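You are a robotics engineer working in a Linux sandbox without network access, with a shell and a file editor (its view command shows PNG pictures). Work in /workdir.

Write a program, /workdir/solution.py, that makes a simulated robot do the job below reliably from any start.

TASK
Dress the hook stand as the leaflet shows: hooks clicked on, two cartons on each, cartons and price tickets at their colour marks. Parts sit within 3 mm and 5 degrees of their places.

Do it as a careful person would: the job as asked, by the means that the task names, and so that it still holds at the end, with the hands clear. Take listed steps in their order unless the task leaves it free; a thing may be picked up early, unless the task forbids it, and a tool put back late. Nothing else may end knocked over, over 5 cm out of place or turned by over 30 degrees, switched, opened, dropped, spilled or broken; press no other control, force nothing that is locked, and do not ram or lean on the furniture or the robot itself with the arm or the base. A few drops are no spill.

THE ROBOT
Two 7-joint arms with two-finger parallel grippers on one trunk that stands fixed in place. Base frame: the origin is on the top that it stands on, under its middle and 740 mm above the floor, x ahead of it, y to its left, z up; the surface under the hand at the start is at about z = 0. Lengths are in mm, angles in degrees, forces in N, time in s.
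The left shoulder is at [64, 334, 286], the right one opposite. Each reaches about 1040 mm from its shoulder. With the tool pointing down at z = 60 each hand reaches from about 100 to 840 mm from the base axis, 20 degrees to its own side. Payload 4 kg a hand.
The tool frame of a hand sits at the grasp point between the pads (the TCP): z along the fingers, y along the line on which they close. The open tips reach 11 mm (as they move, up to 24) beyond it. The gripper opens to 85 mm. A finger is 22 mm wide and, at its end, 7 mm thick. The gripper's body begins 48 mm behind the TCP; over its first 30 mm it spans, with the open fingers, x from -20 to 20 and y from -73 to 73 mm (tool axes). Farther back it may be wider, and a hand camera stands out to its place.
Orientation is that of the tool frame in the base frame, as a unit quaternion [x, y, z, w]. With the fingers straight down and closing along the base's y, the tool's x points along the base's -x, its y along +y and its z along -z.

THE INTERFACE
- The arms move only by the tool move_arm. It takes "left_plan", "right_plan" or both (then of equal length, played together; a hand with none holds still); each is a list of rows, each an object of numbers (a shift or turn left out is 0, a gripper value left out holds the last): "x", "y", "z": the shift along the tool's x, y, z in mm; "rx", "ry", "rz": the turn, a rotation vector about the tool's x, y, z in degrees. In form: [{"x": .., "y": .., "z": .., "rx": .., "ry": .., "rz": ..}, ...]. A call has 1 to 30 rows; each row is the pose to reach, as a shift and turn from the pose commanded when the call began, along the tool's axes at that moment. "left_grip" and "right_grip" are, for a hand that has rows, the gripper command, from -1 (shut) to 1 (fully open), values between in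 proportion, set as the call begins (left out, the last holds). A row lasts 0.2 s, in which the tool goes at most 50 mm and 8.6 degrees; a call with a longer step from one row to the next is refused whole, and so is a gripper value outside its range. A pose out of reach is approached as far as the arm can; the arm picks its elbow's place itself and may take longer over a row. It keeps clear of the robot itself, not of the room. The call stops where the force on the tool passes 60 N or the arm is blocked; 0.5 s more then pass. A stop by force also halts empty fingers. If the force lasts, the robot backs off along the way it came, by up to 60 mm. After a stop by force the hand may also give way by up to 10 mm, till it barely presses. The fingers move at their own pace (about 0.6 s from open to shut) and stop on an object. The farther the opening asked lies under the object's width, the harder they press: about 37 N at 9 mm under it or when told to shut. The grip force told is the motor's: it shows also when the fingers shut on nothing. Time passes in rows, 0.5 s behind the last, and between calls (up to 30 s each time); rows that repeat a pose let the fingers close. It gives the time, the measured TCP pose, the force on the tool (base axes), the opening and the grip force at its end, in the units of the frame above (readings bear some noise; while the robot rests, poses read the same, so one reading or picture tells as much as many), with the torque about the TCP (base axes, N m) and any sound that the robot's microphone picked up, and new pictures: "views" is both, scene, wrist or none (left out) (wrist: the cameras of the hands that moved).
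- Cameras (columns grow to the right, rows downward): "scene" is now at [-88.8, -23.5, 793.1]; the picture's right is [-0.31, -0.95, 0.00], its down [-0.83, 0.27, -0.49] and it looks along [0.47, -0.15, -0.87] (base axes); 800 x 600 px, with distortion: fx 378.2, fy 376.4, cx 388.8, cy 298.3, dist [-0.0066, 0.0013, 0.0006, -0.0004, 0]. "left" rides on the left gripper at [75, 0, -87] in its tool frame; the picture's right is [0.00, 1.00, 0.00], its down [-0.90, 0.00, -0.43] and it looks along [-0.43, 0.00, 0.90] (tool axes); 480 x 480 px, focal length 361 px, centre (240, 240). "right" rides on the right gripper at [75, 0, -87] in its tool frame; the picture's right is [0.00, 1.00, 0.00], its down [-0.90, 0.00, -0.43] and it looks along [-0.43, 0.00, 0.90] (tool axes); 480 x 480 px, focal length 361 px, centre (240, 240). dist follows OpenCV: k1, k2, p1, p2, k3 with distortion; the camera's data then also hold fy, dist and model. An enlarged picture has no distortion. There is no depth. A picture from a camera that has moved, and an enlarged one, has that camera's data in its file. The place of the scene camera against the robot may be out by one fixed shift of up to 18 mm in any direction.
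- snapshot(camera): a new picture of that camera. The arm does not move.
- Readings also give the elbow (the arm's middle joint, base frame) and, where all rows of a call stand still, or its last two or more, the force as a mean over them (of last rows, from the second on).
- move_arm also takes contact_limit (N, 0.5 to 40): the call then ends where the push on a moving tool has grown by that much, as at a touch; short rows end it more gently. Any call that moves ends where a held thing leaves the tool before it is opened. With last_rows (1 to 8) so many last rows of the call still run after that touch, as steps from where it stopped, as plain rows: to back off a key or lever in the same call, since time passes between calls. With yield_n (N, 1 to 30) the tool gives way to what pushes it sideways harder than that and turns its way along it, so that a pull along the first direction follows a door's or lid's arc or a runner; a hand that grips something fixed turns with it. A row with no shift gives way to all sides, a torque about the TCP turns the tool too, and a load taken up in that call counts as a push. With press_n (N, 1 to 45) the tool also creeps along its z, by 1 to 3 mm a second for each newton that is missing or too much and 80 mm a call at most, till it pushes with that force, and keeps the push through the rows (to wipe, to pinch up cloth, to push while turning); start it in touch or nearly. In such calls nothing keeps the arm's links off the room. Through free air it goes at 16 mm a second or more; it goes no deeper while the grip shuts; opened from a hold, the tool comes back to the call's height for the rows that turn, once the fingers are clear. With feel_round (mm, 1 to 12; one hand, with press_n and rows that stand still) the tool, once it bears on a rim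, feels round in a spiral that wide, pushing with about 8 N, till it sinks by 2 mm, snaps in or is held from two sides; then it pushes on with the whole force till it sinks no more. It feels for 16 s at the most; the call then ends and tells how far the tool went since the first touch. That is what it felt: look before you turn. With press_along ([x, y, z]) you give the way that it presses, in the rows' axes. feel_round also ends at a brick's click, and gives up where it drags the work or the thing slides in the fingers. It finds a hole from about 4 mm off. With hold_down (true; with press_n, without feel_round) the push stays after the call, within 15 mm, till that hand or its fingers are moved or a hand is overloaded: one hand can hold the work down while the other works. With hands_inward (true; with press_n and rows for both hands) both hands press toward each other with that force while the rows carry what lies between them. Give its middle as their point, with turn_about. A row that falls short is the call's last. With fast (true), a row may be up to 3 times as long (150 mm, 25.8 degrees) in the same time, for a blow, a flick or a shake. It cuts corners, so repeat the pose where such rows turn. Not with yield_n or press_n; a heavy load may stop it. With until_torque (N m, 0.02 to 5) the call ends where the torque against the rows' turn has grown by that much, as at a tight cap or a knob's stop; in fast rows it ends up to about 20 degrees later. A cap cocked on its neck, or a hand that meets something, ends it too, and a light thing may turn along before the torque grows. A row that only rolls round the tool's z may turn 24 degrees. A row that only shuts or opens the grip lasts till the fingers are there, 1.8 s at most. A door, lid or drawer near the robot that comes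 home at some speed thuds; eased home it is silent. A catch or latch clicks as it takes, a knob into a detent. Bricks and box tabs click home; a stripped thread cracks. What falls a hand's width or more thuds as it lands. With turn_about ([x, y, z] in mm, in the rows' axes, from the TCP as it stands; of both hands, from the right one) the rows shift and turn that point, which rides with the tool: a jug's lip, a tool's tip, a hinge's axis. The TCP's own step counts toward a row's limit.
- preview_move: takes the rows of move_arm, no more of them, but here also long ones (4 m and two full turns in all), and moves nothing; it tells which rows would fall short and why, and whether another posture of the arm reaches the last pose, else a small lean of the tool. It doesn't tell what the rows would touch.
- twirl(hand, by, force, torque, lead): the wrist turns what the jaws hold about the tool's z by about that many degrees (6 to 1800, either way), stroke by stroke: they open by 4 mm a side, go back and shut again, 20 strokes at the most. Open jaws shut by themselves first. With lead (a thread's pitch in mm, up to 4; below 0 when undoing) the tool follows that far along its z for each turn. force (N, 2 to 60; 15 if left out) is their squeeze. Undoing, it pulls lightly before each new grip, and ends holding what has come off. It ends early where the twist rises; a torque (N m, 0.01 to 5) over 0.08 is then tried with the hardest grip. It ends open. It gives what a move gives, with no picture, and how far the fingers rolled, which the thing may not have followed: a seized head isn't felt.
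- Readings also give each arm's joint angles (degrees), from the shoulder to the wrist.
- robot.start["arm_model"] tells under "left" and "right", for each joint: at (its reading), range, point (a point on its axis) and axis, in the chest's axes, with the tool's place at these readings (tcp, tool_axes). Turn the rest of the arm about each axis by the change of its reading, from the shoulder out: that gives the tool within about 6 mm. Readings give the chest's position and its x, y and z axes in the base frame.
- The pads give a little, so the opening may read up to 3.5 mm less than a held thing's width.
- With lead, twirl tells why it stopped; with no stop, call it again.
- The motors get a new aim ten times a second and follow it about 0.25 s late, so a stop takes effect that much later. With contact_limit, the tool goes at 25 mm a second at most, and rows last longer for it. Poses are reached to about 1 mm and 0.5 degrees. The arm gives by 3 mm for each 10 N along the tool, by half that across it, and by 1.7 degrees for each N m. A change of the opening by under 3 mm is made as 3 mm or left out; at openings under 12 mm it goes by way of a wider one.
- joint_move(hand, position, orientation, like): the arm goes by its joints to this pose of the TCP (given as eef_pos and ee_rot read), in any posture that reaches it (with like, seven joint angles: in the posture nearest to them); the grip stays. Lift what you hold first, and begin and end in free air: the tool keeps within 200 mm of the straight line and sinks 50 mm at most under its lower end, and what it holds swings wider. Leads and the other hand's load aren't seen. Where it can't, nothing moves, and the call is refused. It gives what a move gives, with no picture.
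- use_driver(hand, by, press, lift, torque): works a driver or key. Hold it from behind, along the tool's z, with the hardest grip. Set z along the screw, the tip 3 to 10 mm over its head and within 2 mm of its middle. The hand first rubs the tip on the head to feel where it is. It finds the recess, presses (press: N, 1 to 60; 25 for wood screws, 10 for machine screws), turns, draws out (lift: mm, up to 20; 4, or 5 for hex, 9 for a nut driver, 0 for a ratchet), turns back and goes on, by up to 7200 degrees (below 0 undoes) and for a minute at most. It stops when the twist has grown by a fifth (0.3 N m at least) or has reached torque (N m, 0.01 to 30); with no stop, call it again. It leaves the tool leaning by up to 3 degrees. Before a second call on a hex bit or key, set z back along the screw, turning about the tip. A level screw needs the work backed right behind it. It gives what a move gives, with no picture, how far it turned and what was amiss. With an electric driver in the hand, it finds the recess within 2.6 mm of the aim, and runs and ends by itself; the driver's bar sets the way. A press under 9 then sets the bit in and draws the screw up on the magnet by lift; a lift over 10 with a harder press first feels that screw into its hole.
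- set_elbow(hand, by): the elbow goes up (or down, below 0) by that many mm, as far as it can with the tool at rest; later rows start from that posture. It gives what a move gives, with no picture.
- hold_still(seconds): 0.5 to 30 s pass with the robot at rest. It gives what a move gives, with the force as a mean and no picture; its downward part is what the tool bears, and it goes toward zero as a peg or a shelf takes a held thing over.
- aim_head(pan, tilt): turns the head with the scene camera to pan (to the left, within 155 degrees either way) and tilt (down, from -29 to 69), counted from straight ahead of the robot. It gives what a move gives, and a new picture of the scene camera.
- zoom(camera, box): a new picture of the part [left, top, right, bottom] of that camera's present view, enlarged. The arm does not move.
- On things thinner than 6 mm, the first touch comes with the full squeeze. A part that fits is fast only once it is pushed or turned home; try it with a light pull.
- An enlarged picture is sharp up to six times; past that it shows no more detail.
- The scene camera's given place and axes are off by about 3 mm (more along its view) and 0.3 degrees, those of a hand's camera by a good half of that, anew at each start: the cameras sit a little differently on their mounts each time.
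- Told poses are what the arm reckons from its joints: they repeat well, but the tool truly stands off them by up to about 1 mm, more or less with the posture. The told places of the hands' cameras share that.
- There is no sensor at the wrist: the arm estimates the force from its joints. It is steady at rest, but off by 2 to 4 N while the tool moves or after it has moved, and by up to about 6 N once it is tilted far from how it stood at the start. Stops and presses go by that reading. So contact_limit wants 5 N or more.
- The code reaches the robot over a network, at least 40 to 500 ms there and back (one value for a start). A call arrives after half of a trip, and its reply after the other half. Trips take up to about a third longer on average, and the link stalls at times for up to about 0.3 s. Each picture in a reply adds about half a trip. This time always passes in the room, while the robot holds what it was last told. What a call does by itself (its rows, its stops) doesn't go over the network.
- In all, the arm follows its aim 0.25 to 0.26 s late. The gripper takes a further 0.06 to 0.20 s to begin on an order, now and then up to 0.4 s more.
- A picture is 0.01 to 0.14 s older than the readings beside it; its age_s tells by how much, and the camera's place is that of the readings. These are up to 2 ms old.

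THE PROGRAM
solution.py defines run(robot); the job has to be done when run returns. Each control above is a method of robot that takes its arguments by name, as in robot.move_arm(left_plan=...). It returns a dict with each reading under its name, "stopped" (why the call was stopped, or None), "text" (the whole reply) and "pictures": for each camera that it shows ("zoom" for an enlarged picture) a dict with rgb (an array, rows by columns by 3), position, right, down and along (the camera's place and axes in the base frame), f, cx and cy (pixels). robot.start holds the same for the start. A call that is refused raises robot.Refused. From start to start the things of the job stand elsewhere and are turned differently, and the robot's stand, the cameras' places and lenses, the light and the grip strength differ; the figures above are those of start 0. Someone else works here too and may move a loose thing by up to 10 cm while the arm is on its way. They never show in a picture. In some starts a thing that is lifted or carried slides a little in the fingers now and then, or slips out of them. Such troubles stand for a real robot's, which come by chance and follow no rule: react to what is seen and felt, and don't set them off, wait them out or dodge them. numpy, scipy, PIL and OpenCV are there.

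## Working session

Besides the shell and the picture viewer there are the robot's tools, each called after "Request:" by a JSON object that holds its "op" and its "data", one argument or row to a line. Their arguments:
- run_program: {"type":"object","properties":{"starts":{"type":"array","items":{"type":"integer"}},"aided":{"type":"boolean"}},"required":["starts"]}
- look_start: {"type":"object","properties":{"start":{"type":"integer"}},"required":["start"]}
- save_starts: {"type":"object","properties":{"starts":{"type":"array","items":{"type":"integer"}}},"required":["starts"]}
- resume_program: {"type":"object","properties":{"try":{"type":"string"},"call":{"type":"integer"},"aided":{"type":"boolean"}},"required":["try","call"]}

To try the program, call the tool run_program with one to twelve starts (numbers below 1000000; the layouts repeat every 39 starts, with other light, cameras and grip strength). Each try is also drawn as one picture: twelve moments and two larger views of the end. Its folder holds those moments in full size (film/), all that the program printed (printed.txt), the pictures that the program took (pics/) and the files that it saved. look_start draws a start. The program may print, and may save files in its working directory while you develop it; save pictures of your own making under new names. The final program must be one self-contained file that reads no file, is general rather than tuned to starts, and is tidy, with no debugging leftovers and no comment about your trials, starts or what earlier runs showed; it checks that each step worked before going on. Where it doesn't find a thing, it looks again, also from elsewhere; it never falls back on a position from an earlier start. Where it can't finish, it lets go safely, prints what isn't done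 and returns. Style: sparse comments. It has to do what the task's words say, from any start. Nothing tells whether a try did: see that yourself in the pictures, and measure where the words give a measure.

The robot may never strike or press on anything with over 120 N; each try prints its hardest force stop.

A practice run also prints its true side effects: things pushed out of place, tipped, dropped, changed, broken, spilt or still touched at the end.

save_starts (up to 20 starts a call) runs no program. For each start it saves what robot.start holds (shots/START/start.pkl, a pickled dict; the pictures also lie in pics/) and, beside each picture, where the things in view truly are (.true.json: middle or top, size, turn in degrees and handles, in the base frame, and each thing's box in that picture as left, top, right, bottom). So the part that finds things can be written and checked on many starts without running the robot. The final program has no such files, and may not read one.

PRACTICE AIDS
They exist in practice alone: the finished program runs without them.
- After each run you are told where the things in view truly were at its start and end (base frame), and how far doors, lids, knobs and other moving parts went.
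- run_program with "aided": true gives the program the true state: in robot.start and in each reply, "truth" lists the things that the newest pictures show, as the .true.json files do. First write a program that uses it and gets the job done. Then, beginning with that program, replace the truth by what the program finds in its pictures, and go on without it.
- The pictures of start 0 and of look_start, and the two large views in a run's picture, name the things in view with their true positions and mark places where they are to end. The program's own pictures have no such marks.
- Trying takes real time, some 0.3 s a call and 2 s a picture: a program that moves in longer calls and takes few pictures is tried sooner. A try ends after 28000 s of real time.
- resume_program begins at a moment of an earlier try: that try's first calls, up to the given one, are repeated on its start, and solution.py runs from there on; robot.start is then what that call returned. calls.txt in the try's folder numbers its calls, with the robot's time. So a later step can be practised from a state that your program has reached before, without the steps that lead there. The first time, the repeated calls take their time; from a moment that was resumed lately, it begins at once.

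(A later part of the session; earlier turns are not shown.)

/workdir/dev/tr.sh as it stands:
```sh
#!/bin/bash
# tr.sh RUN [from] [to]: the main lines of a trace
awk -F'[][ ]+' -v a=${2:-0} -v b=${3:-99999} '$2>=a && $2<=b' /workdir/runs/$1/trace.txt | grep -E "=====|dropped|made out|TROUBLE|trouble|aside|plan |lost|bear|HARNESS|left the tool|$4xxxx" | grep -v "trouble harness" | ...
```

Request:
{"op": "run_program", "data": {
  "starts": [26,27,28,29,30,31,32,33,34,35,36,37]
}}

```text
start 26: the program ran to its end; ended at 1817 s after 901 calls; force stops 0; side effects: ticket ties is still touched; picture: runs/031_start26/film.png
truly, at the start (base frame, mm): plaster carton middle [343.0, -404.0, 49.0], turned -152.0 degrees; plaster carton middle [198.0, 329.0, 49.0], turned -18.0 degrees; plaster ticket middle [-30.0, 102.0, 27.0], turned 98.0 degrees; floss carton middle [323.0, 200.0, 49.0], turned 169.0 degrees; floss carton middle [332.0, -513.0, 49.0], turned 119.0 degrees; floss ticket middle [42.0, 112.0, 27.0], turned 98.0 degrees; bud carton middle [257.0, -494.0, 49.0], turned 144.0 degrees; bud carton middle [158.0, 167.0, 49.0], turned -91.0 degrees; bud ticket middle [-65.0, 97.0, 27.0], turned 98.0 degrees; hair tie carton middle [194.0, 409.0, 49.0], turned 88.0 degrees; hair tie carton middle [92.0, -533.0, 49.0], turned -75.0 degrees; hair tie ticket middle [6.0, 107.0, 27.0], turned 98.0 degrees; loop hook middle [247.0, -416.0, 11.0], turned 97.0 degrees; loop hook middle [228.0, -331.0, 11.0], turned 101.0 degrees; loop hook middle [316.0, 148.0, 11.0], turned 95.0 degrees; hook stand middle [205.0, -100.0, 90.0], turned 90.0 degrees
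truly, at the end (base frame, mm): plaster carton middle [182.0, -228.0, 116.0], turned -90.0 degrees; plaster carton middle [210.0, -229.0, 119.0], turned -90.0 degrees; plaster ticket middle [-30.0, 103.0, 27.0], turned 98.0 degrees; floss carton middle [210.0, -142.0, 119.0], turned 90.0 degrees; floss carton middle [182.0, -143.0, 116.0], turned 90.0 degrees; floss ticket middle [273.0, -142.0, 31.0], turned -90.0 degrees; bud carton middle [182.0, -56.0, 116.0], turned 90.0 degrees; bud carton middle [211.0, -57.0, 119.0], turned -90.0 degrees; bud ticket middle [-65.0, 97.0, 27.0], turned 98.0 degrees; hair tie carton middle [211.0, 30.0, 119.0], turned 90.0 degrees; hair tie carton middle [183.0, 30.0, 117.0], turned -90.0 degrees; hair tie ticket middle [273.0, 29.0, 32.0], turned 89.0 degrees; loop hook middle [194.0, -57.0, 165.0], turned 90.0 degrees; loop hook middle [194.0, -229.0, 165.0], turned 90.0 degrees; loop hook middle [194.0, 29.0, 165.0], turned 89.0 degrees; loop hook middle [194.0, -143.0, 165.0], turned 90.0 degrees
^^^^^^^^^^^^^^^^^^^
  File "solution.py", line 857, in fingers
    self.go(self.aim, opening=opening)
    ~~~~~~~^^^^^^^^^^^^^^^^^^^^^^^^^^^
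  File "solution.py", line 836, in go
    return any(self.send(chunk, opening, look and chunk is chunks[-1], touch) for chunk in chunks)
  File "solution.py", line 836, in <genexpr>
    return any(self.send(chunk, opening, look and chunk is chunks[-1], touch) for chunk in chunks)
               ~~~~~~~~~^^^^^^^^^^^^^^^^^^^^^^^^^^^^^^^^^^^^^^^^^^^^^^^^^^^^^
  File "solution.py", line 820, in send
    self.call("move_arm", views="wrist" if look else "none", **order)
    ~~~~~~~~~^^^^^^^^^^^^^^^^^^^^^^^^^^^^^^^^^^^^^^^^^^^^^^^^^^^^^^^^
  File "solution.py", line 770, in call
    self.take_in(getattr(self.robot, control)(**arguments))
                 ~~~~~~~~~~~~~~~~~~~~~~~~~~~~^^^^^^^^^^^^^
  File "solution.py", line 2475, in call
    if s.n > 900 or _time.process_time() > 700: raise RuntimeError('dev cap')
                                                ^^^^^^^^^^^^^^^^^^^^^^^^^^^^^
RuntimeError: dev cap

During handling of the above exception, another exception occurred:

Traceback (most recent call last):
  File "solution.py", line 2495, in run
    _run(_Tap(robot))
    ~~~~^^^^^^^^^^^^^
  File "solution.py", line 2456, in run
    dresser.stand_clear()
    ~~~~~~~~~~~~~~~~~~~^^
  File "solution.py", line 1917, in stand_clear
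    self.retrace()
    ~~~~~~~~~~~~^^
  File "solution.py", line 2038, in retrace
    self.arm.go(self.trail[-1], step=15)
    ~~~~~~~~~~~^^^^^^^^^^^^^^^^^^^^^^^^^
  File "solution.py", line 836, in go
    return any(self.send(chunk, opening, look and chunk is chunks[-1], touch) for chunk in chunks)
  File "solution.py", line 836, in <genexpr>
    return any(self.send(chunk, opening, look and chunk is chunks[-1], touch) for chunk in chunks)
               ~~~~~~~~~^^^^^^^^^^^^^^^^^^^^^^^^^^^^^^^^^^^^^^^^^^^^^^^^^^^^^
  File "solution.py", line 820, in send
    self.call("move_arm", views="wrist" if look else "none", **order)
    ~~~~~~~~~^^^^^^^^^^^^^^^^^^^^^^^^^^^^^^^^^^^^^^^^^^^^^^^^^^^^^^^^
  File "solution.py", line 770, in call
    self.take_in(getattr(self.robot, control)(**arguments))
                 ~~~~~~~~~~~~~~~~~~~~~~~~~~~~^^^^^^^^^^^^^
  File "solution.py", line 2475, in call
    if s.n > 900 or _time.process_time() > 700: raise RuntimeError('dev cap')
                                                ^^^^^^^^^^^^^^^^^^^^^^^^^^^^^
RuntimeError: dev cap

calls 901 clock 1816.5 cpu 310

start 27: the program ran to its end; ended at 559 s after 298 calls; force stops 0; side effects: none; picture: runs/031_start27/film.png
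truly, at the start (base frame, mm): plaster carton middle [432.0, -596.0, 49.0], turned 5.0 degrees; plaster carton middle [339.0, 172.0, 49.0], turned -87.0 degrees; plaster ticket middle [180.0, -27.0, 27.0], turned 95.0 degrees; floss carton middle [417.0, 107.0, 49.0], turned 158.0 degrees; floss carton middle [373.0, -753.0, 49.0], turned 83.0 degrees; floss ticket middle [252.0, -20.0, 27.0], turned 95.0 degrees; bud carton middle [453.0, -806.0, 49.0], turned -46.0 degrees; bud carton middle [286.0, 83.0, 49.0], turned 89.0 degrees; bud ticket middle [145.0, -30.0, 27.0], turned 95.0 degrees; hair tie carton middle [296.0, 246.0, 49.0], turned 19.0 degrees; hair tie carton middle [315.0, -634.0, 49.0], turned 166.0 degrees; hair tie ticket middle [216.0, -23.0, 27.0], turned 95.0 degrees; loop hook middle [413.0, -544.0, 11.0], turned 91.0 degrees; loop hook middle [248.0, -560.0, 11.0], turned 88.0 degrees; loop hook middle [222.0, -616.0, 11.0], turned 93.0 degrees; loop hook middle [342.0, -37.0, 11.0], turned 77.0 degrees
truly, at the end (base frame, mm): plaster carton middle [310.0, -429.0, 119.0], turned -90.0 degrees; plaster carton middle [282.0, -429.0, 116.0], turned -90.0 degrees; plaster ticket middle [373.0, -429.0, 31.0], turned 90.0 degrees; floss carton middle [311.0, -344.0, 119.0], turned 90.0 degrees; floss carton middle [283.0, -343.0, 117.0], turned -90.0 degrees; floss ticket middle [373.0, -343.0, 31.0], turned 89.0 degrees; bud carton middle [283.0, -256.0, 117.0], turned -90.0 degrees; bud carton middle [311.0, -257.0, 119.0], turned 90.0 degrees; bud ticket middle [373.0, -257.0, 31.0], turned 90.0 degrees; hair tie carton middle [283.0, -171.0, 117.0], turned 90.0 degrees; hair tie carton middle [312.0, -170.0, 119.0], turned 90.0 degrees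; hair tie ticket middle [373.0, -172.0, 31.0], turned 89.0 degrees; loop hook middle [294.0, -170.0, 165.0], turned 91.0 degrees; loop hook middle [294.0, -257.0, 165.0], turned 90.0 degrees; loop hook middle [294.0, -343.0, 165.0], turned 89.0 degrees; loop hook middle [294.0, -429.0, 165.0], turned 90.0 degrees
The stand is dressed.
calls 298 clock 558.8 cpu 62

start 28: the program ran to its end; ended at 521 s after 287 calls; force stops 0; side effects: none; picture: runs/031_start28/film.png
truly, at the start (base frame, mm): plaster carton middle [413.0, -699.0, 49.0], turned -61.0 degrees; plaster carton middle [244.0, 212.0, 49.0], turned -14.0 degrees; plaster ticket middle [140.0, -9.0, 27.0], turned 79.0 degrees; floss carton middle [428.0, 55.0, 49.0], turned -122.0 degrees; floss carton middle [424.0, -778.0, 49.0], turned 168.0 degrees; floss ticket middle [211.0, -23.0, 27.0], turned 79.0 degrees; bud carton middle [308.0, -812.0, 49.0], turned 80.0 degrees; bud carton middle [303.0, 10.0, 49.0], turned 125.0 degrees; bud ticket middle [105.0, -2.0, 27.0], turned 79.0 degrees; hair tie carton middle [303.0, 122.0, 49.0], turned -95.0 degrees; hair tie carton middle [316.0, -732.0, 49.0], turned -63.0 degrees; hair tie ticket middle [176.0, -16.0, 27.0], turned 79.0 degrees; loop hook middle [412.0, -586.0, 11.0], turned 87.0 degrees; loop hook middle [227.0, -565.0, 11.0], turned 114.0 degrees; loop hook middle [213.0, -648.0, 11.0], turned 67.0 degrees; loop hook middle [364.0, -62.0, 11.0], turned 96.0 degrees
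truly, at the end (base frame, mm): plaster carton middle [281.0, -429.0, 116.0], turned -90.0 degrees; plaster carton middle [310.0, -430.0, 119.0], turned -90.0 degrees; plaster ticket middle [373.0, -430.0, 31.0], turned 89.0 degrees; floss carton middle [310.0, -343.0, 119.0], turned 90.0 degrees; floss carton middle [282.0, -343.0, 116.0], turned 90.0 degrees; floss ticket middle [373.0, -343.0, 31.0], turned 89.0 degrees; bud carton middle [310.0, -257.0, 119.0], turned -90.0 degrees; bud carton middle [282.0, -257.0, 116.0], turned 90.0 degrees; bud ticket middle [373.0, -257.0, 31.0], turned 90.0 degrees; hair tie carton middle [310.0, -171.0, 119.0], turned 90.0 degrees; hair tie carton middle [282.0, -171.0, 116.0], turned -90.0 degrees; hair tie ticket middle [373.0, -171.0, 31.0], turned 90.0 degrees; loop hook middle [294.0, -257.0, 165.0], turned 90.0 degrees; loop hook middle [294.0, -428.0, 165.0], turned 91.0 degrees; loop hook middle [294.0, -343.0, 165.0], turned 90.0 degrees; loop hook middle [294.0, -171.0, 165.0], turned 89.0 degrees
The stand is dressed.
calls 287 clock 520.3 cpu 41

start 29: the program ran to its end; ended at 521 s after 289 calls; force stops 0; side effects: none; picture: runs/031_start29/film.png
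truly, at the start (base frame, mm): plaster carton middle [391.0, -530.0, 49.0], turned -134.0 degrees; plaster carton middle [231.0, 194.0, 49.0], turned -150.0 degrees; plaster ticket middle [120.0, 83.0, 27.0], turned 112.0 degrees; floss carton middle [266.0, 278.0, 49.0], turned 56.0 degrees; floss carton middle [221.0, -697.0, 49.0], turned 25.0 degrees; floss ticket middle [187.0, 110.0, 27.0], turned 112.0 degrees; bud carton middle [334.0, -717.0, 49.0], turned -18.0 degrees; bud carton middle [327.0, 133.0, 49.0], turned 171.0 degrees; bud ticket middle [86.0, 70.0, 27.0], turned 112.0 degrees; hair tie carton middle [415.0, 199.0, 49.0], turned 33.0 degrees; hair tie carton middle [309.0, -584.0, 49.0], turned -123.0 degrees; hair tie ticket middle [153.0, 97.0, 27.0], turned 112.0 degrees; loop hook middle [382.0, -435.0, 11.0], turned 84.0 degrees; loop hook middle [235.0, -483.0, 11.0], turned 93.0 degrees; loop hook middle [204.0, -557.0, 11.0], turned 124.0 degrees; loop hook middle [322.0, 39.0, 11.0], turned 83.0 degrees
truly, at the end (base frame, mm): plaster carton middle [233.0, -329.0, 117.0], turned -90.0 degrees; plaster carton middle [261.0, -328.0, 119.0], turned 90.0 degrees; plaster ticket middle [323.0, -329.0, 31.0], turned 90.0 degrees; floss carton middle [261.0, -243.0, 119.0], turned -90.0 degrees; floss carton middle [232.0, -243.0, 116.0], turned 90.0 degrees; floss ticket middle [323.0, -242.0, 31.0], turned 89.0 degrees; bud carton middle [233.0, -156.0, 117.0], turned -90.0 degrees; bud carton middle [261.0, -157.0, 119.0], turned 90.0 degrees; bud ticket middle [323.0, -157.0, 31.0], turned 89.0 degrees; hair tie carton middle [260.0, -71.0, 119.0], turned -90.0 degrees; hair tie carton middle [233.0, -70.0, 117.0], turned -90.0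 degrees; hair tie ticket middle [323.0, -71.0, 31.0], turned 90.0 degrees; loop hook middle [244.0, -157.0, 165.0], turned 90.0 degrees; loop hook middle [244.0, -243.0, 165.0], turned 89.0 degrees; loop hook middle [244.0, -329.0, 165.0], turned 89.0 degrees; loop hook middle [244.0, -71.0, 165.0], turned 90.0 degrees
The stand is dressed.
calls 289 clock 521.0 cpu 49

start 30: the program ran to its end; ended at 612 s after 312 calls; force stops 0; side effects: none; picture: runs/031_start30/film.png
truly, at the start (base frame, mm): plaster carton middle [419.0, -566.0, 49.0], turned -126.0 degrees; plaster carton middle [397.0, 260.0, 49.0], turned 30.0 degrees; plaster ticket middle [161.0, -7.0, 27.0], turned 79.0 degrees; floss carton middle [498.0, 3.0, 49.0], turned -15.0 degrees; floss carton middle [210.0, -515.0, 49.0], turned 91.0 degrees; floss ticket middle [232.0, -21.0, 27.0], turned 79.0 degrees; bud carton middle [310.0, -741.0, 49.0], turned -135.0 degrees; bud carton middle [331.0, 150.0, 49.0], turned 129.0 degrees; bud ticket middle [126.0, 0.0, 27.0], turned 79.0 degrees; hair tie carton middle [431.0, 165.0, 49.0], turned -126.0 degrees; hair tie carton middle [343.0, -595.0, 49.0], turned -155.0 degrees; hair tie ticket middle [196.0, -14.0, 27.0], turned 79.0 degrees; loop hook middle [476.0, -491.0, 11.0], turned 106.0 degrees; loop hook middle [300.0, -505.0, 11.0], turned 85.0 degrees; loop hook middle [248.0, -580.0, 11.0], turned 90.0 degrees; loop hook middle [359.0, -8.0, 11.0], turned 90.0 degrees
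truly, at the end (base frame, mm): plaster carton middle [331.0, -380.0, 116.0], turned -90.0 degrees; plaster carton middle [361.0, -379.0, 119.0], turned 90.0 degrees; plaster ticket middle [423.0, -378.0, 31.0], turned 90.0 degrees; floss carton middle [332.0, -293.0, 116.0], turned -90.0 degrees; floss carton middle [361.0, -293.0, 119.0], turned 90.0 degrees; floss ticket middle [423.0, -292.0, 31.0], turned -90.0 degrees; bud carton middle [361.0, -207.0, 119.0], turned -90.0 degrees; bud carton middle [334.0, -207.0, 117.0], turned 90.0 degrees; bud ticket middle [423.0, -207.0, 31.0], turned 90.0 degrees; hair tie carton middle [333.0, -121.0, 117.0], turned 90.0 degrees; hair tie carton middle [361.0, -121.0, 119.0], turned -90.0 degrees; hair tie ticket middle [423.0, -121.0, 31.0], turned -90.0 degrees; loop hook middle [344.0, -379.0, 165.0], turned 90.0 degrees; loop hook middle [344.0, -207.0, 165.0], turned 91.0 degrees; loop hook middle [344.0, -122.0, 165.0], turned 89.0 degrees; loop hook middle [344.0, -293.0, 165.0], turned 90.0 degrees
The stand is dressed.
calls 312 clock 611.5 cpu 57

start 31: the program ran to its end; ended at 687 s after 358 calls; force stops 0; side effects: none; picture: runs/031_start31/film.png
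truly, at the start (base frame, mm): plaster carton middle [494.0, -606.0, 49.0], turned -74.0 degrees; plaster carton middle [256.0, 174.0, 49.0], turned 171.0 degrees; plaster ticket middle [143.0, -137.0, 27.0], turned 63.0 degrees; floss carton middle [483.0, -64.0, 49.0], turned 6.0 degrees; floss carton middle [321.0, -800.0, 49.0], turned -118.0 degrees; floss ticket middle [207.0, -170.0, 27.0], turned 63.0 degrees; bud carton middle [412.0, -758.0, 49.0], turned 152.0 degrees; bud carton middle [451.0, 18.0, 49.0], turned -172.0 degrees; bud ticket middle [111.0, -121.0, 27.0], turned 63.0 degrees; hair tie carton middle [373.0, 101.0, 49.0], turned 87.0 degrees; hair tie carton middle [418.0, -666.0, 49.0], turned -116.0 degrees; hair tie ticket middle [175.0, -154.0, 27.0], turned 63.0 degrees; loop hook middle [474.0, -538.0, 11.0], turned 99.0 degrees; loop hook middle [339.0, -526.0, 11.0], turned 94.0 degrees; loop hook middle [321.0, 4.0, 11.0], turned 62.0 degrees; hook stand middle [355.0, -300.0, 90.0], turned 90.0 degrees
truly, at the end (base frame, mm): plaster carton middle [332.0, -429.0, 116.0], turned -90.0 degrees; plaster carton middle [361.0, -429.0, 119.0], turned 90.0 degrees; plaster ticket middle [423.0, -429.0, 31.0], turned 91.0 degrees; floss carton middle [360.0, -343.0, 119.0], turned -90.0 degrees; floss carton middle [332.0, -343.0, 116.0], turned 90.0 degrees; floss ticket middle [423.0, -343.0, 31.0], turned -90.0 degrees; bud carton middle [332.0, -256.0, 116.0], turned 90.0 degrees; bud carton middle [361.0, -257.0, 119.0], turned 90.0 degrees; bud ticket middle [423.0, -257.0, 31.0], turned 89.0 degrees; hair tie carton middle [360.0, -171.0, 119.0], turned 90.0 degrees; hair tie carton middle [332.0, -171.0, 116.0], turned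 -90.0 degrees; hair tie ticket middle [423.0, -171.0, 31.0], turned -90.0 degrees; loop hook middle [344.0, -257.0, 165.0], turned 91.0 degrees; loop hook middle [344.0, -171.0, 165.0], turned 90.0 degrees; loop hook middle [344.0, -429.0, 165.0], turned 90.0 degrees; loop hook middle [344.0, -343.0, 165.0], turned 90.0 degrees
The stand is dressed.
calls 358 clock 686.7 cpu 67

start 32: the program ran to its end; ended at 799 s after 433 calls; force stops 0; side effects: none; picture: runs/031_start32/film.png
truly, at the start (base frame, mm): plaster carton middle [482.0, -622.0, 49.0], turned 113.0 degrees; plaster carton middle [359.0, 232.0, 49.0], turned -120.0 degrees; plaster ticket middle [255.0, 7.0, 27.0], turned 83.0 degrees; floss carton middle [432.0, 86.0, 49.0], turned 21.0 degrees; floss carton middle [286.0, -653.0, 49.0], turned -169.0 degrees; floss ticket middle [327.0, -2.0, 27.0], turned 83.0 degrees; bud carton middle [414.0, -798.0, 49.0], turned 122.0 degrees; bud carton middle [292.0, 149.0, 49.0], turned 106.0 degrees; bud ticket middle [220.0, 11.0, 27.0], turned 83.0 degrees; hair tie carton middle [425.0, 168.0, 49.0], turned 77.0 degrees; hair tie carton middle [411.0, -668.0, 49.0], turned -137.0 degrees; hair tie ticket middle [291.0, 3.0, 27.0], turned 83.0 degrees; loop hook middle [477.0, -526.0, 11.0], turned 70.0 degrees; loop hook middle [299.0, -502.0, 11.0], turned 68.0 degrees; loop hook middle [203.0, -586.0, 11.0], turned 73.0 degrees; loop hook middle [414.0, 6.0, 11.0], turned 81.0 degrees
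truly, at the end (base frame, mm): plaster carton middle [333.0, -380.0, 117.0], turned 90.0 degrees; plaster carton middle [361.0, -379.0, 119.0], turned 90.0 degrees; plaster ticket middle [423.0, -379.0, 31.0], turned -90.0 degrees; floss carton middle [359.0, -293.0, 119.0], turned -90.0 degrees; floss carton middle [332.0, -293.0, 116.0], turned -90.0 degrees; floss ticket middle [423.0, -292.0, 31.0], turned 90.0 degrees; bud carton middle [332.0, -207.0, 116.0], turned 90.0 degrees; bud carton middle [359.0, -207.0, 119.0], turned 90.0 degrees; bud ticket middle [423.0, -206.0, 31.0], turned 90.0 degrees; hair tie carton middle [361.0, -121.0, 119.0], turned -90.0 degrees; hair tie carton middle [332.0, -121.0, 116.0], turned -90.0 degrees; hair tie ticket middle [423.0, -120.0, 31.0], turned -90.0 degrees; loop hook middle [344.0, -293.0, 165.0], turned 90.0 degrees; loop hook middle [344.0, -122.0, 165.0], turned 89.0 degrees; loop hook middle [344.0, -379.0, 165.0], turned 90.0 degrees; loop hook middle [344.0, -207.0, 165.0], turned 89.0 degrees
The stand is dressed.
calls 432 clock 799.4 cpu 71

start 33: the program ran to its end; ended at 646 s after 312 calls; force stops 0; side effects: none; picture: runs/031_start33/film.png
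truly, at the start (base frame, mm): plaster carton middle [414.0, -550.0, 49.0], turned 117.0 degrees; plaster carton middle [297.0, 201.0, 49.0], turned 121.0 degrees; plaster ticket middle [117.0, -100.0, 27.0], turned 115.0 degrees; floss carton middle [333.0, 68.0, 49.0], turned 62.0 degrees; floss carton middle [445.0, -688.0, 49.0], turned 155.0 degrees; floss ticket middle [183.0, -70.0, 27.0], turned 115.0 degrees; bud carton middle [447.0, -760.0, 49.0], turned 61.0 degrees; bud carton middle [471.0, 48.0, 49.0], turned 148.0 degrees; bud ticket middle [85.0, -116.0, 27.0], turned 115.0 degrees; hair tie carton middle [388.0, 190.0, 49.0], turned 108.0 degrees; hair tie carton middle [344.0, -562.0, 49.0], turned -136.0 degrees; hair tie ticket middle [150.0, -85.0, 27.0], turned 115.0 degrees; loop hook middle [480.0, -474.0, 11.0], turned 92.0 degrees; loop hook middle [302.0, -489.0, 11.0], turned 105.0 degrees; loop hook middle [248.0, -557.0, 11.0], turned 83.0 degrees; loop hook middle [364.0, -10.0, 11.0], turned 95.0 degrees
truly, at the end (base frame, mm): plaster carton middle [332.0, -379.0, 116.0], turned 90.0 degrees; plaster carton middle [361.0, -379.0, 119.0], turned 90.0 degrees; plaster ticket middle [423.0, -379.0, 31.0], turned 90.0 degrees; floss carton middle [361.0, -293.0, 119.0], turned -90.0 degrees; floss carton middle [332.0, -293.0, 116.0], turned 90.0 degrees; floss ticket middle [423.0, -293.0, 31.0], turned 89.0 degrees; bud carton middle [332.0, -208.0, 116.0], turned -90.0 degrees; bud carton middle [361.0, -207.0, 119.0], turned 90.0 degrees; bud ticket middle [423.0, -207.0, 31.0], turned 90.0 degrees; hair tie carton middle [361.0, -120.0, 119.0], turned -90.0 degrees; hair tie carton middle [332.0, -121.0, 116.0], turned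 -90.0 degrees; hair tie ticket middle [423.0, -120.0, 31.0], turned 89.0 degrees; loop hook middle [344.0, -379.0, 165.0], turned 90.0 degrees; loop hook middle [344.0, -293.0, 165.0], turned 90.0 degrees; loop hook middle [344.0, -207.0, 165.0], turned 89.0 degrees; loop hook middle [344.0, -121.0, 165.0], turned 90.0 degrees
The stand is dressed.
calls 311 clock 646.0 cpu 58

start 34: the program ran to its end; ended at 739 s after 420 calls; force stops 0; side effects: none; picture: runs/031_start34/film.png
truly, at the start (base frame, mm): plaster carton middle [335.0, -718.0, 49.0], turned -100.0 degrees; plaster carton middle [384.0, 266.0, 49.0], turned 178.0 degrees; plaster ticket middle [129.0, -84.0, 27.0], turned 97.0 degrees; floss carton middle [455.0, 102.0, 49.0], turned 51.0 degrees; floss carton middle [198.0, -809.0, 49.0], turned -141.0 degrees; floss ticket middle [200.0, -75.0, 27.0], turned 97.0 degrees; bud carton middle [493.0, -600.0, 49.0], turned -53.0 degrees; bud carton middle [463.0, 6.0, 49.0], turned 174.0 degrees; bud ticket middle [93.0, -89.0, 27.0], turned 97.0 degrees; hair tie carton middle [478.0, 235.0, 49.0], turned 77.0 degrees; hair tie ticket middle [164.0, -80.0, 27.0], turned 97.0 degrees; loop hook middle [401.0, -572.0, 11.0], turned 110.0 degrees; loop hook middle [205.0, -406.0, 11.0], turned 80.0 degrees; loop hook middle [357.0, 23.0, 11.0], turned 96.0 degrees; hook stand middle [355.0, -250.0, 90.0], turned 90.0 degrees
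truly, at the end (base frame, mm): plaster carton middle [334.0, -379.0, 117.0], turned 90.0 degrees; plaster carton middle [361.0, -378.0, 119.0], turned -90.0 degrees; plaster ticket middle [423.0, -379.0, 31.0], turned 90.0 degrees; floss carton middle [361.0, -292.0, 119.0], turned -90.0 degrees; floss carton middle [332.0, -293.0, 116.0], turned -90.0 degrees; floss ticket middle [423.0, -292.0, 31.0], turned -89.0 degrees; bud carton middle [333.0, -206.0, 117.0], turned -90.0 degrees; bud carton middle [361.0, -207.0, 119.0], turned 90.0 degrees; bud ticket middle [423.0, -207.0, 31.0], turned 90.0 degrees; hair tie carton middle [360.0, -120.0, 119.0], turned -90.0 degrees; hair tie carton middle [333.0, -121.0, 117.0], turned 90.0 degrees; hair tie ticket middle [423.0, -120.0, 31.0], turned 90.0 degrees; loop hook middle [344.0, -379.0, 165.0], turned 89.0 degrees; loop hook middle [344.0, -122.0, 165.0], turned 89.0 degrees; loop hook middle [344.0, -207.0, 165.0], turned 90.0 degrees; loop hook middle [344.0, -293.0, 165.0], turned 90.0 degrees
The stand is dressed.
calls 420 clock 739.4 cpu 64

start 35: the program ran to its end; ended at 702 s after 341 calls; force stops 0; side effects: none; picture: runs/031_start35/film.png
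truly, at the start (base frame, mm): plaster carton middle [484.0, -530.0, 49.0], turned 91.0 degrees; plaster carton middle [257.0, 355.0, 49.0], turned 111.0 degrees; plaster ticket middle [124.0, -13.0, 27.0], turned 110.0 degrees; floss carton middle [423.0, 290.0, 49.0], turned -129.0 degrees; floss carton middle [441.0, -655.0, 49.0], turned 93.0 degrees; floss ticket middle [192.0, 11.0, 27.0], turned 110.0 degrees; bud carton middle [467.0, -752.0, 49.0], turned -31.0 degrees; bud carton middle [279.0, 151.0, 49.0], turned 130.0 degrees; bud ticket middle [91.0, -25.0, 27.0], turned 110.0 degrees; hair tie carton middle [496.0, 325.0, 49.0], turned 22.0 degrees; hair tie carton middle [385.0, -547.0, 49.0], turned -62.0 degrees; hair tie ticket middle [158.0, -1.0, 27.0], turned 110.0 degrees; loop hook middle [474.0, -451.0, 11.0], turned 100.0 degrees; loop hook middle [307.0, -467.0, 11.0], turned 77.0 degrees; loop hook middle [236.0, -563.0, 11.0], turned 91.0 degrees; loop hook middle [441.0, 104.0, 11.0], turned 88.0 degrees
truly, at the end (base frame, mm): plaster carton middle [333.0, -329.0, 117.0], turned 90.0 degrees; plaster carton middle [361.0, -328.0, 119.0], turned -90.0 degrees; plaster ticket middle [423.0, -328.0, 31.0], turned 91.0 degrees; floss carton middle [362.0, -243.0, 119.0], turned 90.0 degrees; floss carton middle [332.0, -242.0, 116.0], turned 90.0 degrees; floss ticket middle [423.0, -242.0, 31.0], turned 91.0 degrees; bud carton middle [361.0, -157.0, 119.0], turned -90.0 degrees; bud carton middle [332.0, -156.0, 116.0], turned 90.0 degrees; bud ticket middle [423.0, -156.0, 31.0], turned 91.0 degrees; hair tie carton middle [361.0, -71.0, 119.0], turned 90.0 degrees; hair tie carton middle [333.0, -71.0, 117.0], turned -90.0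 degrees; hair tie ticket middle [423.0, -70.0, 31.0], turned 91.0 degrees; loop hook middle [344.0, -71.0, 165.0], turned 90.0 degrees; loop hook middle [344.0, -157.0, 165.0], turned 90.0 degrees; loop hook middle [344.0, -329.0, 165.0], turned 90.0 degrees; loop hook middle [344.0, -242.0, 165.0], turned 91.0 degrees
The stand is dressed.
calls 341 clock 701.9 cpu 85

start 36: the program ran to its end; ended at 533 s after 307 calls; force stops 0; side effects: none; picture: runs/031_start36/film.png
truly, at the start (base frame, mm): plaster carton middle [424.0, -590.0, 49.0], turned 56.0 degrees; plaster carton middle [235.0, 319.0, 49.0], turned -16.0 degrees; plaster ticket middle [140.0, 71.0, 27.0], turned 90.0 degrees; floss carton middle [372.0, 162.0, 49.0], turned -45.0 degrees; floss carton middle [283.0, -633.0, 49.0], turned -4.0 degrees; floss ticket middle [212.0, 71.0, 27.0], turned 90.0 degrees; bud carton middle [377.0, -685.0, 49.0], turned -128.0 degrees; bud carton middle [277.0, 252.0, 49.0], turned -14.0 degrees; bud ticket middle [104.0, 70.0, 27.0], turned 90.0 degrees; hair tie carton middle [365.0, 300.0, 49.0], turned -11.0 degrees; hair tie carton middle [290.0, -468.0, 49.0], turned 111.0 degrees; hair tie ticket middle [176.0, 71.0, 27.0], turned 90.0 degrees; loop hook middle [433.0, -463.0, 11.0], turned 108.0 degrees; loop hook middle [201.0, -466.0, 11.0], turned 86.0 degrees; loop hook middle [226.0, -566.0, 11.0], turned 100.0 degrees; loop hook middle [324.0, 85.0, 11.0], turned 102.0 degrees
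truly, at the end (base frame, mm): plaster carton middle [282.0, -329.0, 116.0], turned 90.0 degrees; plaster carton middle [311.0, -329.0, 119.0], turned -90.0 degrees; plaster ticket middle [373.0, -329.0, 31.0], turned 89.0 degrees; floss carton middle [282.0, -244.0, 116.0], turned -90.0 degrees; floss carton middle [311.0, -243.0, 119.0], turned 90.0 degrees; floss ticket middle [373.0, -243.0, 31.0], turned 89.0 degrees; bud carton middle [282.0, -157.0, 116.0], turned -90.0 degrees; bud carton middle [311.0, -157.0, 119.0], turned 90.0 degrees; bud ticket middle [373.0, -157.0, 31.0], turned 90.0 degrees; hair tie carton middle [311.0, -71.0, 119.0], turned 90.0 degrees; hair tie carton middle [282.0, -71.0, 116.0], turned 90.0 degrees; hair tie ticket middle [373.0, -71.0, 31.0], turned 90.0 degrees; loop hook middle [294.0, -243.0, 165.0], turned 90.0 degrees; loop hook middle [294.0, -71.0, 165.0], turned 90.0 degrees; loop hook middle [294.0, -329.0, 165.0], turned 90.0 degrees; loop hook middle [294.0, -157.0, 165.0], turned 89.0 degrees
The stand is dressed.
calls 307 clock 532.5 cpu 41

start 37: the program ran to its end; ended at 724 s after 322 calls; force stops 0; side effects: none; picture: runs/031_start37/film.png
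truly, at the start (base frame, mm): plaster carton middle [516.0, -528.0, 49.0], turned 93.0 degrees; plaster carton middle [335.0, 298.0, 49.0], turned 132.0 degrees; plaster ticket middle [153.0, -99.0, 27.0], turned 77.0 degrees; floss carton middle [511.0, 62.0, 49.0], turned 64.0 degrees; floss ticket middle [223.0, -115.0, 27.0], turned 77.0 degrees; bud carton middle [413.0, -654.0, 49.0], turned 141.0 degrees; bud carton middle [272.0, 116.0, 49.0], turned 35.0 degrees; bud ticket middle [118.0, -91.0, 27.0], turned 77.0 degrees; hair tie carton middle [328.0, 196.0, 49.0], turned 133.0 degrees; hair tie carton middle [229.0, -570.0, 49.0], turned 77.0 degrees; hair tie ticket middle [188.0, -107.0, 27.0], turned 77.0 degrees; loop hook middle [434.0, -563.0, 11.0], turned 103.0 degrees; loop hook middle [420.0, -487.0, 11.0], turned 73.0 degrees; loop hook middle [247.0, -504.0, 11.0], turned 88.0 degrees; loop hook middle [361.0, 46.0, 11.0], turned 91.0 degrees; hook stand middle [355.0, -250.0, 90.0], turned 90.0 degrees
truly, at the end (base frame, mm): plaster carton middle [360.0, -379.0, 119.0], turned 90.0 degrees; plaster carton middle [333.0, -379.0, 117.0], turned -90.0 degrees; plaster ticket middle [423.0, -379.0, 31.0], turned 90.0 degrees; floss carton middle [333.0, -294.0, 117.0], turned 90.0 degrees; floss carton middle [361.0, -293.0, 119.0], turned -90.0 degrees; floss ticket middle [423.0, -293.0, 31.0], turned -89.0 degrees; bud carton middle [361.0, -208.0, 119.0], turned 90.0 degrees; bud carton middle [332.0, -207.0, 117.0], turned -90.0 degrees; bud ticket middle [423.0, -207.0, 31.0], turned 91.0 degrees; hair tie carton middle [333.0, -121.0, 117.0], turned -90.0 degrees; hair tie carton middle [361.0, -122.0, 119.0], turned 90.0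 degrees; hair tie ticket middle [423.0, -121.0, 31.0], turned -90.0 degrees; loop hook middle [344.0, -207.0, 165.0], turned 90.0 degrees; loop hook middle [344.0, -293.0, 165.0], turned 90.0 degrees; loop hook middle [344.0, -120.0, 165.0], turned 91.0 degrees; loop hook middle [344.0, -379.0, 165.0], turned 90.0 degrees
The stand is dressed.
calls 322 clock 723.9 cpu 46
```

```bash
cd /workdir; dev/tr.sh 031_start26 0 900 | head -90 | cut -c1-170
```

```text
[ 29   74.8] ===== hook at the red mark
[ 29   74.8] plan fit metal [188.9, -337.1, 0.3, 10.6, 5.2, 0.1] 24.0 [0.0, 20.0, 180.0] (52, 2) None
[ 41   97.7] trouble the hook caught on the rail
[ 54  114.6] ===== hook at the green mark
[ 54  114.6] plan fit metal [276.2, 145.4, 0.1, 5.5, 5.1, 0.5] 16.2 [0.0, -5.0, 180.0] (52, 2) None
[ 62  130.2]   ! the held thing left the tool []
[ 62  130.2] trouble the held thing left the tool
[ 63  132.0] dropped [ 153. -142.    0.]
[ 65  134.4] ===== hook at the green mark
[ 71  146.6]   made out 284 metal [164.0, -177.1, 26.3, -20.3, 5.0, -87.0]
[ 71  146.6] plan shift metal [164.0, -177.1, 26.3, -20.3, 5.0, -87.0] -2.0 [90.0, -52.0, 180.0] (36.3, 4) [220.1, 109.2, 0.6, 90.2, 5.0, -0.0]
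[ 87  189.8] plan fit metal [220.1, 109.2, 0.6, 90.2, 5.0, -0.0] 20.5 [0.0, 2.5, 180.0] (52, 2) None
[105  222.1] ===== hook at the blue mark
[105  222.1] plan shift metal [207.4, -420.1, 0.4, 7.2, 5.1, 0.0] 2.0 [-90.0, 20.0, 180.0] (36.3, 2) [149.2, -660.1, 0.6, 0.2, 5.0, 0.0]
[124  253.2] plan fit metal [149.2, -660.1, 0.6, 0.2, 5.0, 0.0] 24.0 [0.0, 20.0, 180.0] (52, 2) None
[145  289.6] ===== hook at the yellow mark
[145  289.6] plan shift metal [51.6, -410.8, 0.4, -12.4, 4.7, -0.0] -8.5 [-90.0, 32.0, 180.0] (36.3, 2) [149.2, -660.1, 0.6, 0.2, 5.0, -0.0]
[165  324.1] plan fit metal [148.5, -660.6, 0.7, 0.5, 4.7, -0.0] 24.0 [0.0, 20.0, 180.0] (52, 2) None
[186  359.8] ===== back red carton
[186  359.8] plan fit red [343.3, -402.4, -0.8, 118.7, 0.1, -0.1] 24.0 [0.0, 20.0, 180.0] (76, 2) None
[201  386.6] ===== back green carton
[201  386.6] plan fit green [332.1, -511.4, -0.1, 30.0, -0.1, -0.1] 24.0 [0.0, 20.0, 180.0] (76, 2) None
[214  412.4] ===== back blue carton
[214  412.4] plan fit blue [254.8, -493.0, -1.1, 54.9, -0.1, -0.1] 24.0 [0.0, 20.0, 180.0] (76, 2) None
[231  440.5] ===== back yellow carton
[231  440.5] plan fit yellow [89.1, -529.9, -1.3, 15.5, -0.2, -0.1] 19.5 [0.0, 42.5, 180.0] (76, 2) None
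[256  480.7] ===== front red carton
[256  480.7] plan shift red [198.3, 330.6, -0.9, 72.0, 0.0, -0.1] 2.0 [0.0, 0.0, 180.0] (76, 2) [220.0, 260.0, 0.0, 0.2, 0.0, 0.0]
[269  505.1] plan fit red [220.0, 260.0, 0.0, 0.2, 0.0, 0.0] 24.0 [0.0, 20.0, 180.0] (76, 2) None
[282  529.3] ===== front green carton
[282  529.3] plan fit green [322.7, 202.1, -0.1, 78.7, -0.3, -0.3] 23.5 [0.0, 17.5, 180.0] (76, 2) None
[295  555.7] ===== front blue carton
[295  555.7] plan fit blue [157.3, 167.9, -1.3, -1.2, -0.1, 0.2] 23.5 [0.0, 22.5, 180.0] (76, 2) None
[308  580.6] ===== front yellow carton
[308  580.6] plan shift yellow [193.5, 411.6, -0.5, -0.7, 0.4, 0.0] 2.0 [90.0, -12.0, 180.0] (44, 2) [220.0, 220.0, 0.0, 0.2, 0.0, 0.0]
[322  606.6] plan fit yellow [220.0, 220.0, 0.0, 0.2, 0.0, 0.0] 24.0 [0.0, 20.0, 180.0] (76, 2) None
[331  620.9]   ! the held thing left the tool ['heard: thud']
[331  620.9] trouble the held thing left the tool
[332  622.7] dropped [234. 152.   0.]
[340  632.9] ===== front yellow carton
[349  654.4]   made out 372 yellow [225.2, 208.8, -0.6, -179.5, -0.1, -0.0]
[349  654.4] plan fit yellow [225.2, 208.8, -0.6, -179.5, -0.1, -0.0] 24.0 [0.0, 20.0, 180.0] (76, 2) None
[375  700.9] ===== red ticket
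[375  700.9] TROUBLE there is no way to take the part
[376  710.3] ===== red ticket
[391  736.0]   made out 176 red [-26.7, 103.2, 6.4, 11.1, -4.7, -3.0]
[391  736.0] plan shift red [-26.7, 103.2, 6.4, 11.1, -4.7, -3.0] -10.5 [0.0, 52.0, 180.0] (60, 2) [220.0, 220.0, 0.0, 0.2, 0.0, 0.0]
[393  743.4] TROUBLE there is no room for the hand
[394  745.2] ===== green ticket
[394  745.2] plan shift green [42.3, 114.2, 7.7, 8.4, 0.4, 0.2] 2.0 [-180.0, -24.0, -180.0] (72, 2) [220.0, 220.0, 0.0, 0.2, 0.0, 0.0]
[415  785.8] plan fit green [220.0, 220.0, 0.0, 0.2, 0.0, 0.0] 24.0 [0.0, 30.0, 180.0] (72, 2) None
[417  791.6]   lost green [220.0, 220.0, 0.0, 0.2, 0.0, 0.0] [ 0.19 88.   -0.33]
[417  791.6] TROUBLE the part has gone
[418  793.4] ===== green ticket
[428  812.5]   made out 176 green [209.5, 221.1, 0.8, 136.9, -88.7, 43.4]
[428  812.5] plan fit green [209.5, 221.1, 0.8, 136.9, -88.7, 43.4] 10.6 [0.0, 47.5, 180.0] (72, 2) None
[433  825.1] TROUBLE the grip missed
[435  829.0] ===== blue ticket
[435  829.0] TROUBLE there is no way to take the part
[436  832.9] ===== blue ticket
[463  885.1]   made out 176 blue [-67.5, 98.5, 5.8, -172.1, -2.5, -0.6]
[463  885.1] TROUBLE there is no way to take the part
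[464  890.5] ===== yellow ticket
[464  890.5] plan fit yellow [6.9, 108.9, 7.5, 9.3, 0.3, 0.2] 3.2 [-180.0, -47.5, -180.0] (60, 2) None
[466  895.8] TROUBLE there is no room for the hand
[467  897.7] ===== yellow ticket
[467  897.7] TROUBLE there is no way to take the part
[468  902.8] ===== red ticket
[468  902.8] TROUBLE there is no way to take the part
[469  905.9] ===== red ticket
[491  940.4]   made out 176 red [-29.7, 104.0, 44.6, 11.1, -7.7, 177.1]
[491  940.4] TROUBLE there is no way to take the part
[492  945.8] ===== green ticket
[505  972.0]   made out 176 green [297.0, 226.1, 1.0, 132.0, -89.5, 48.4]
[505  972.0] plan shift green [297.0, 226.1, 1.0, 132.0, -89.5, 48.4] -14.1 [-180.0, -75.0, 180.0] (72, 2) [317.2, 228.1, 1.5, 25.2, -90.0, 0.0]
[523 1009.8] plan fit green [316.6, 226.5, 1.8, -157.1, -89.9, -177.9] 12.6 [0.0, 47.5, 180.0] (72, 2) None
[538 1042.8] ===== blue ticket
[558 1089.9]   made out 176 blue [-68.9, 98.3, 6.1, -172.0, -4.5, -0.7]
[558 1089.9] TROUBLE there is no way to take the part
[559 1094.2] ===== blue ticket
[583 1148.1]   made out 176 blue [-68.9, 98.4, 6.3, -172.2, -4.2, -0.7]
[583 1148.1] TROUBLE there is no way to take the part
[584 1152.2] ===== yellow ticket
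[592 1165.3]   made out 176 yellow [5.9, 108.5, 6.2, 9.8, -0.8, -0.3]
[592 1165.3] plan fit yellow [5.9, 108.5, 6.2, 9.8, -0.8, -0.3] 4.5 [-180.0, -45.0, -180.0] (60, 2) None
[594 1170.9] TROUBLE there is no room for the hand
[595 1172.7] ===== yellow ticket
[595 1172.7] TROUBLE there is no way to take the part
[596 1176.3] ===== red ticket
[610 1201.0]   made out 176 red [-28.2, 102.7, 7.5, 10.2, -1.1, -1.7]
```

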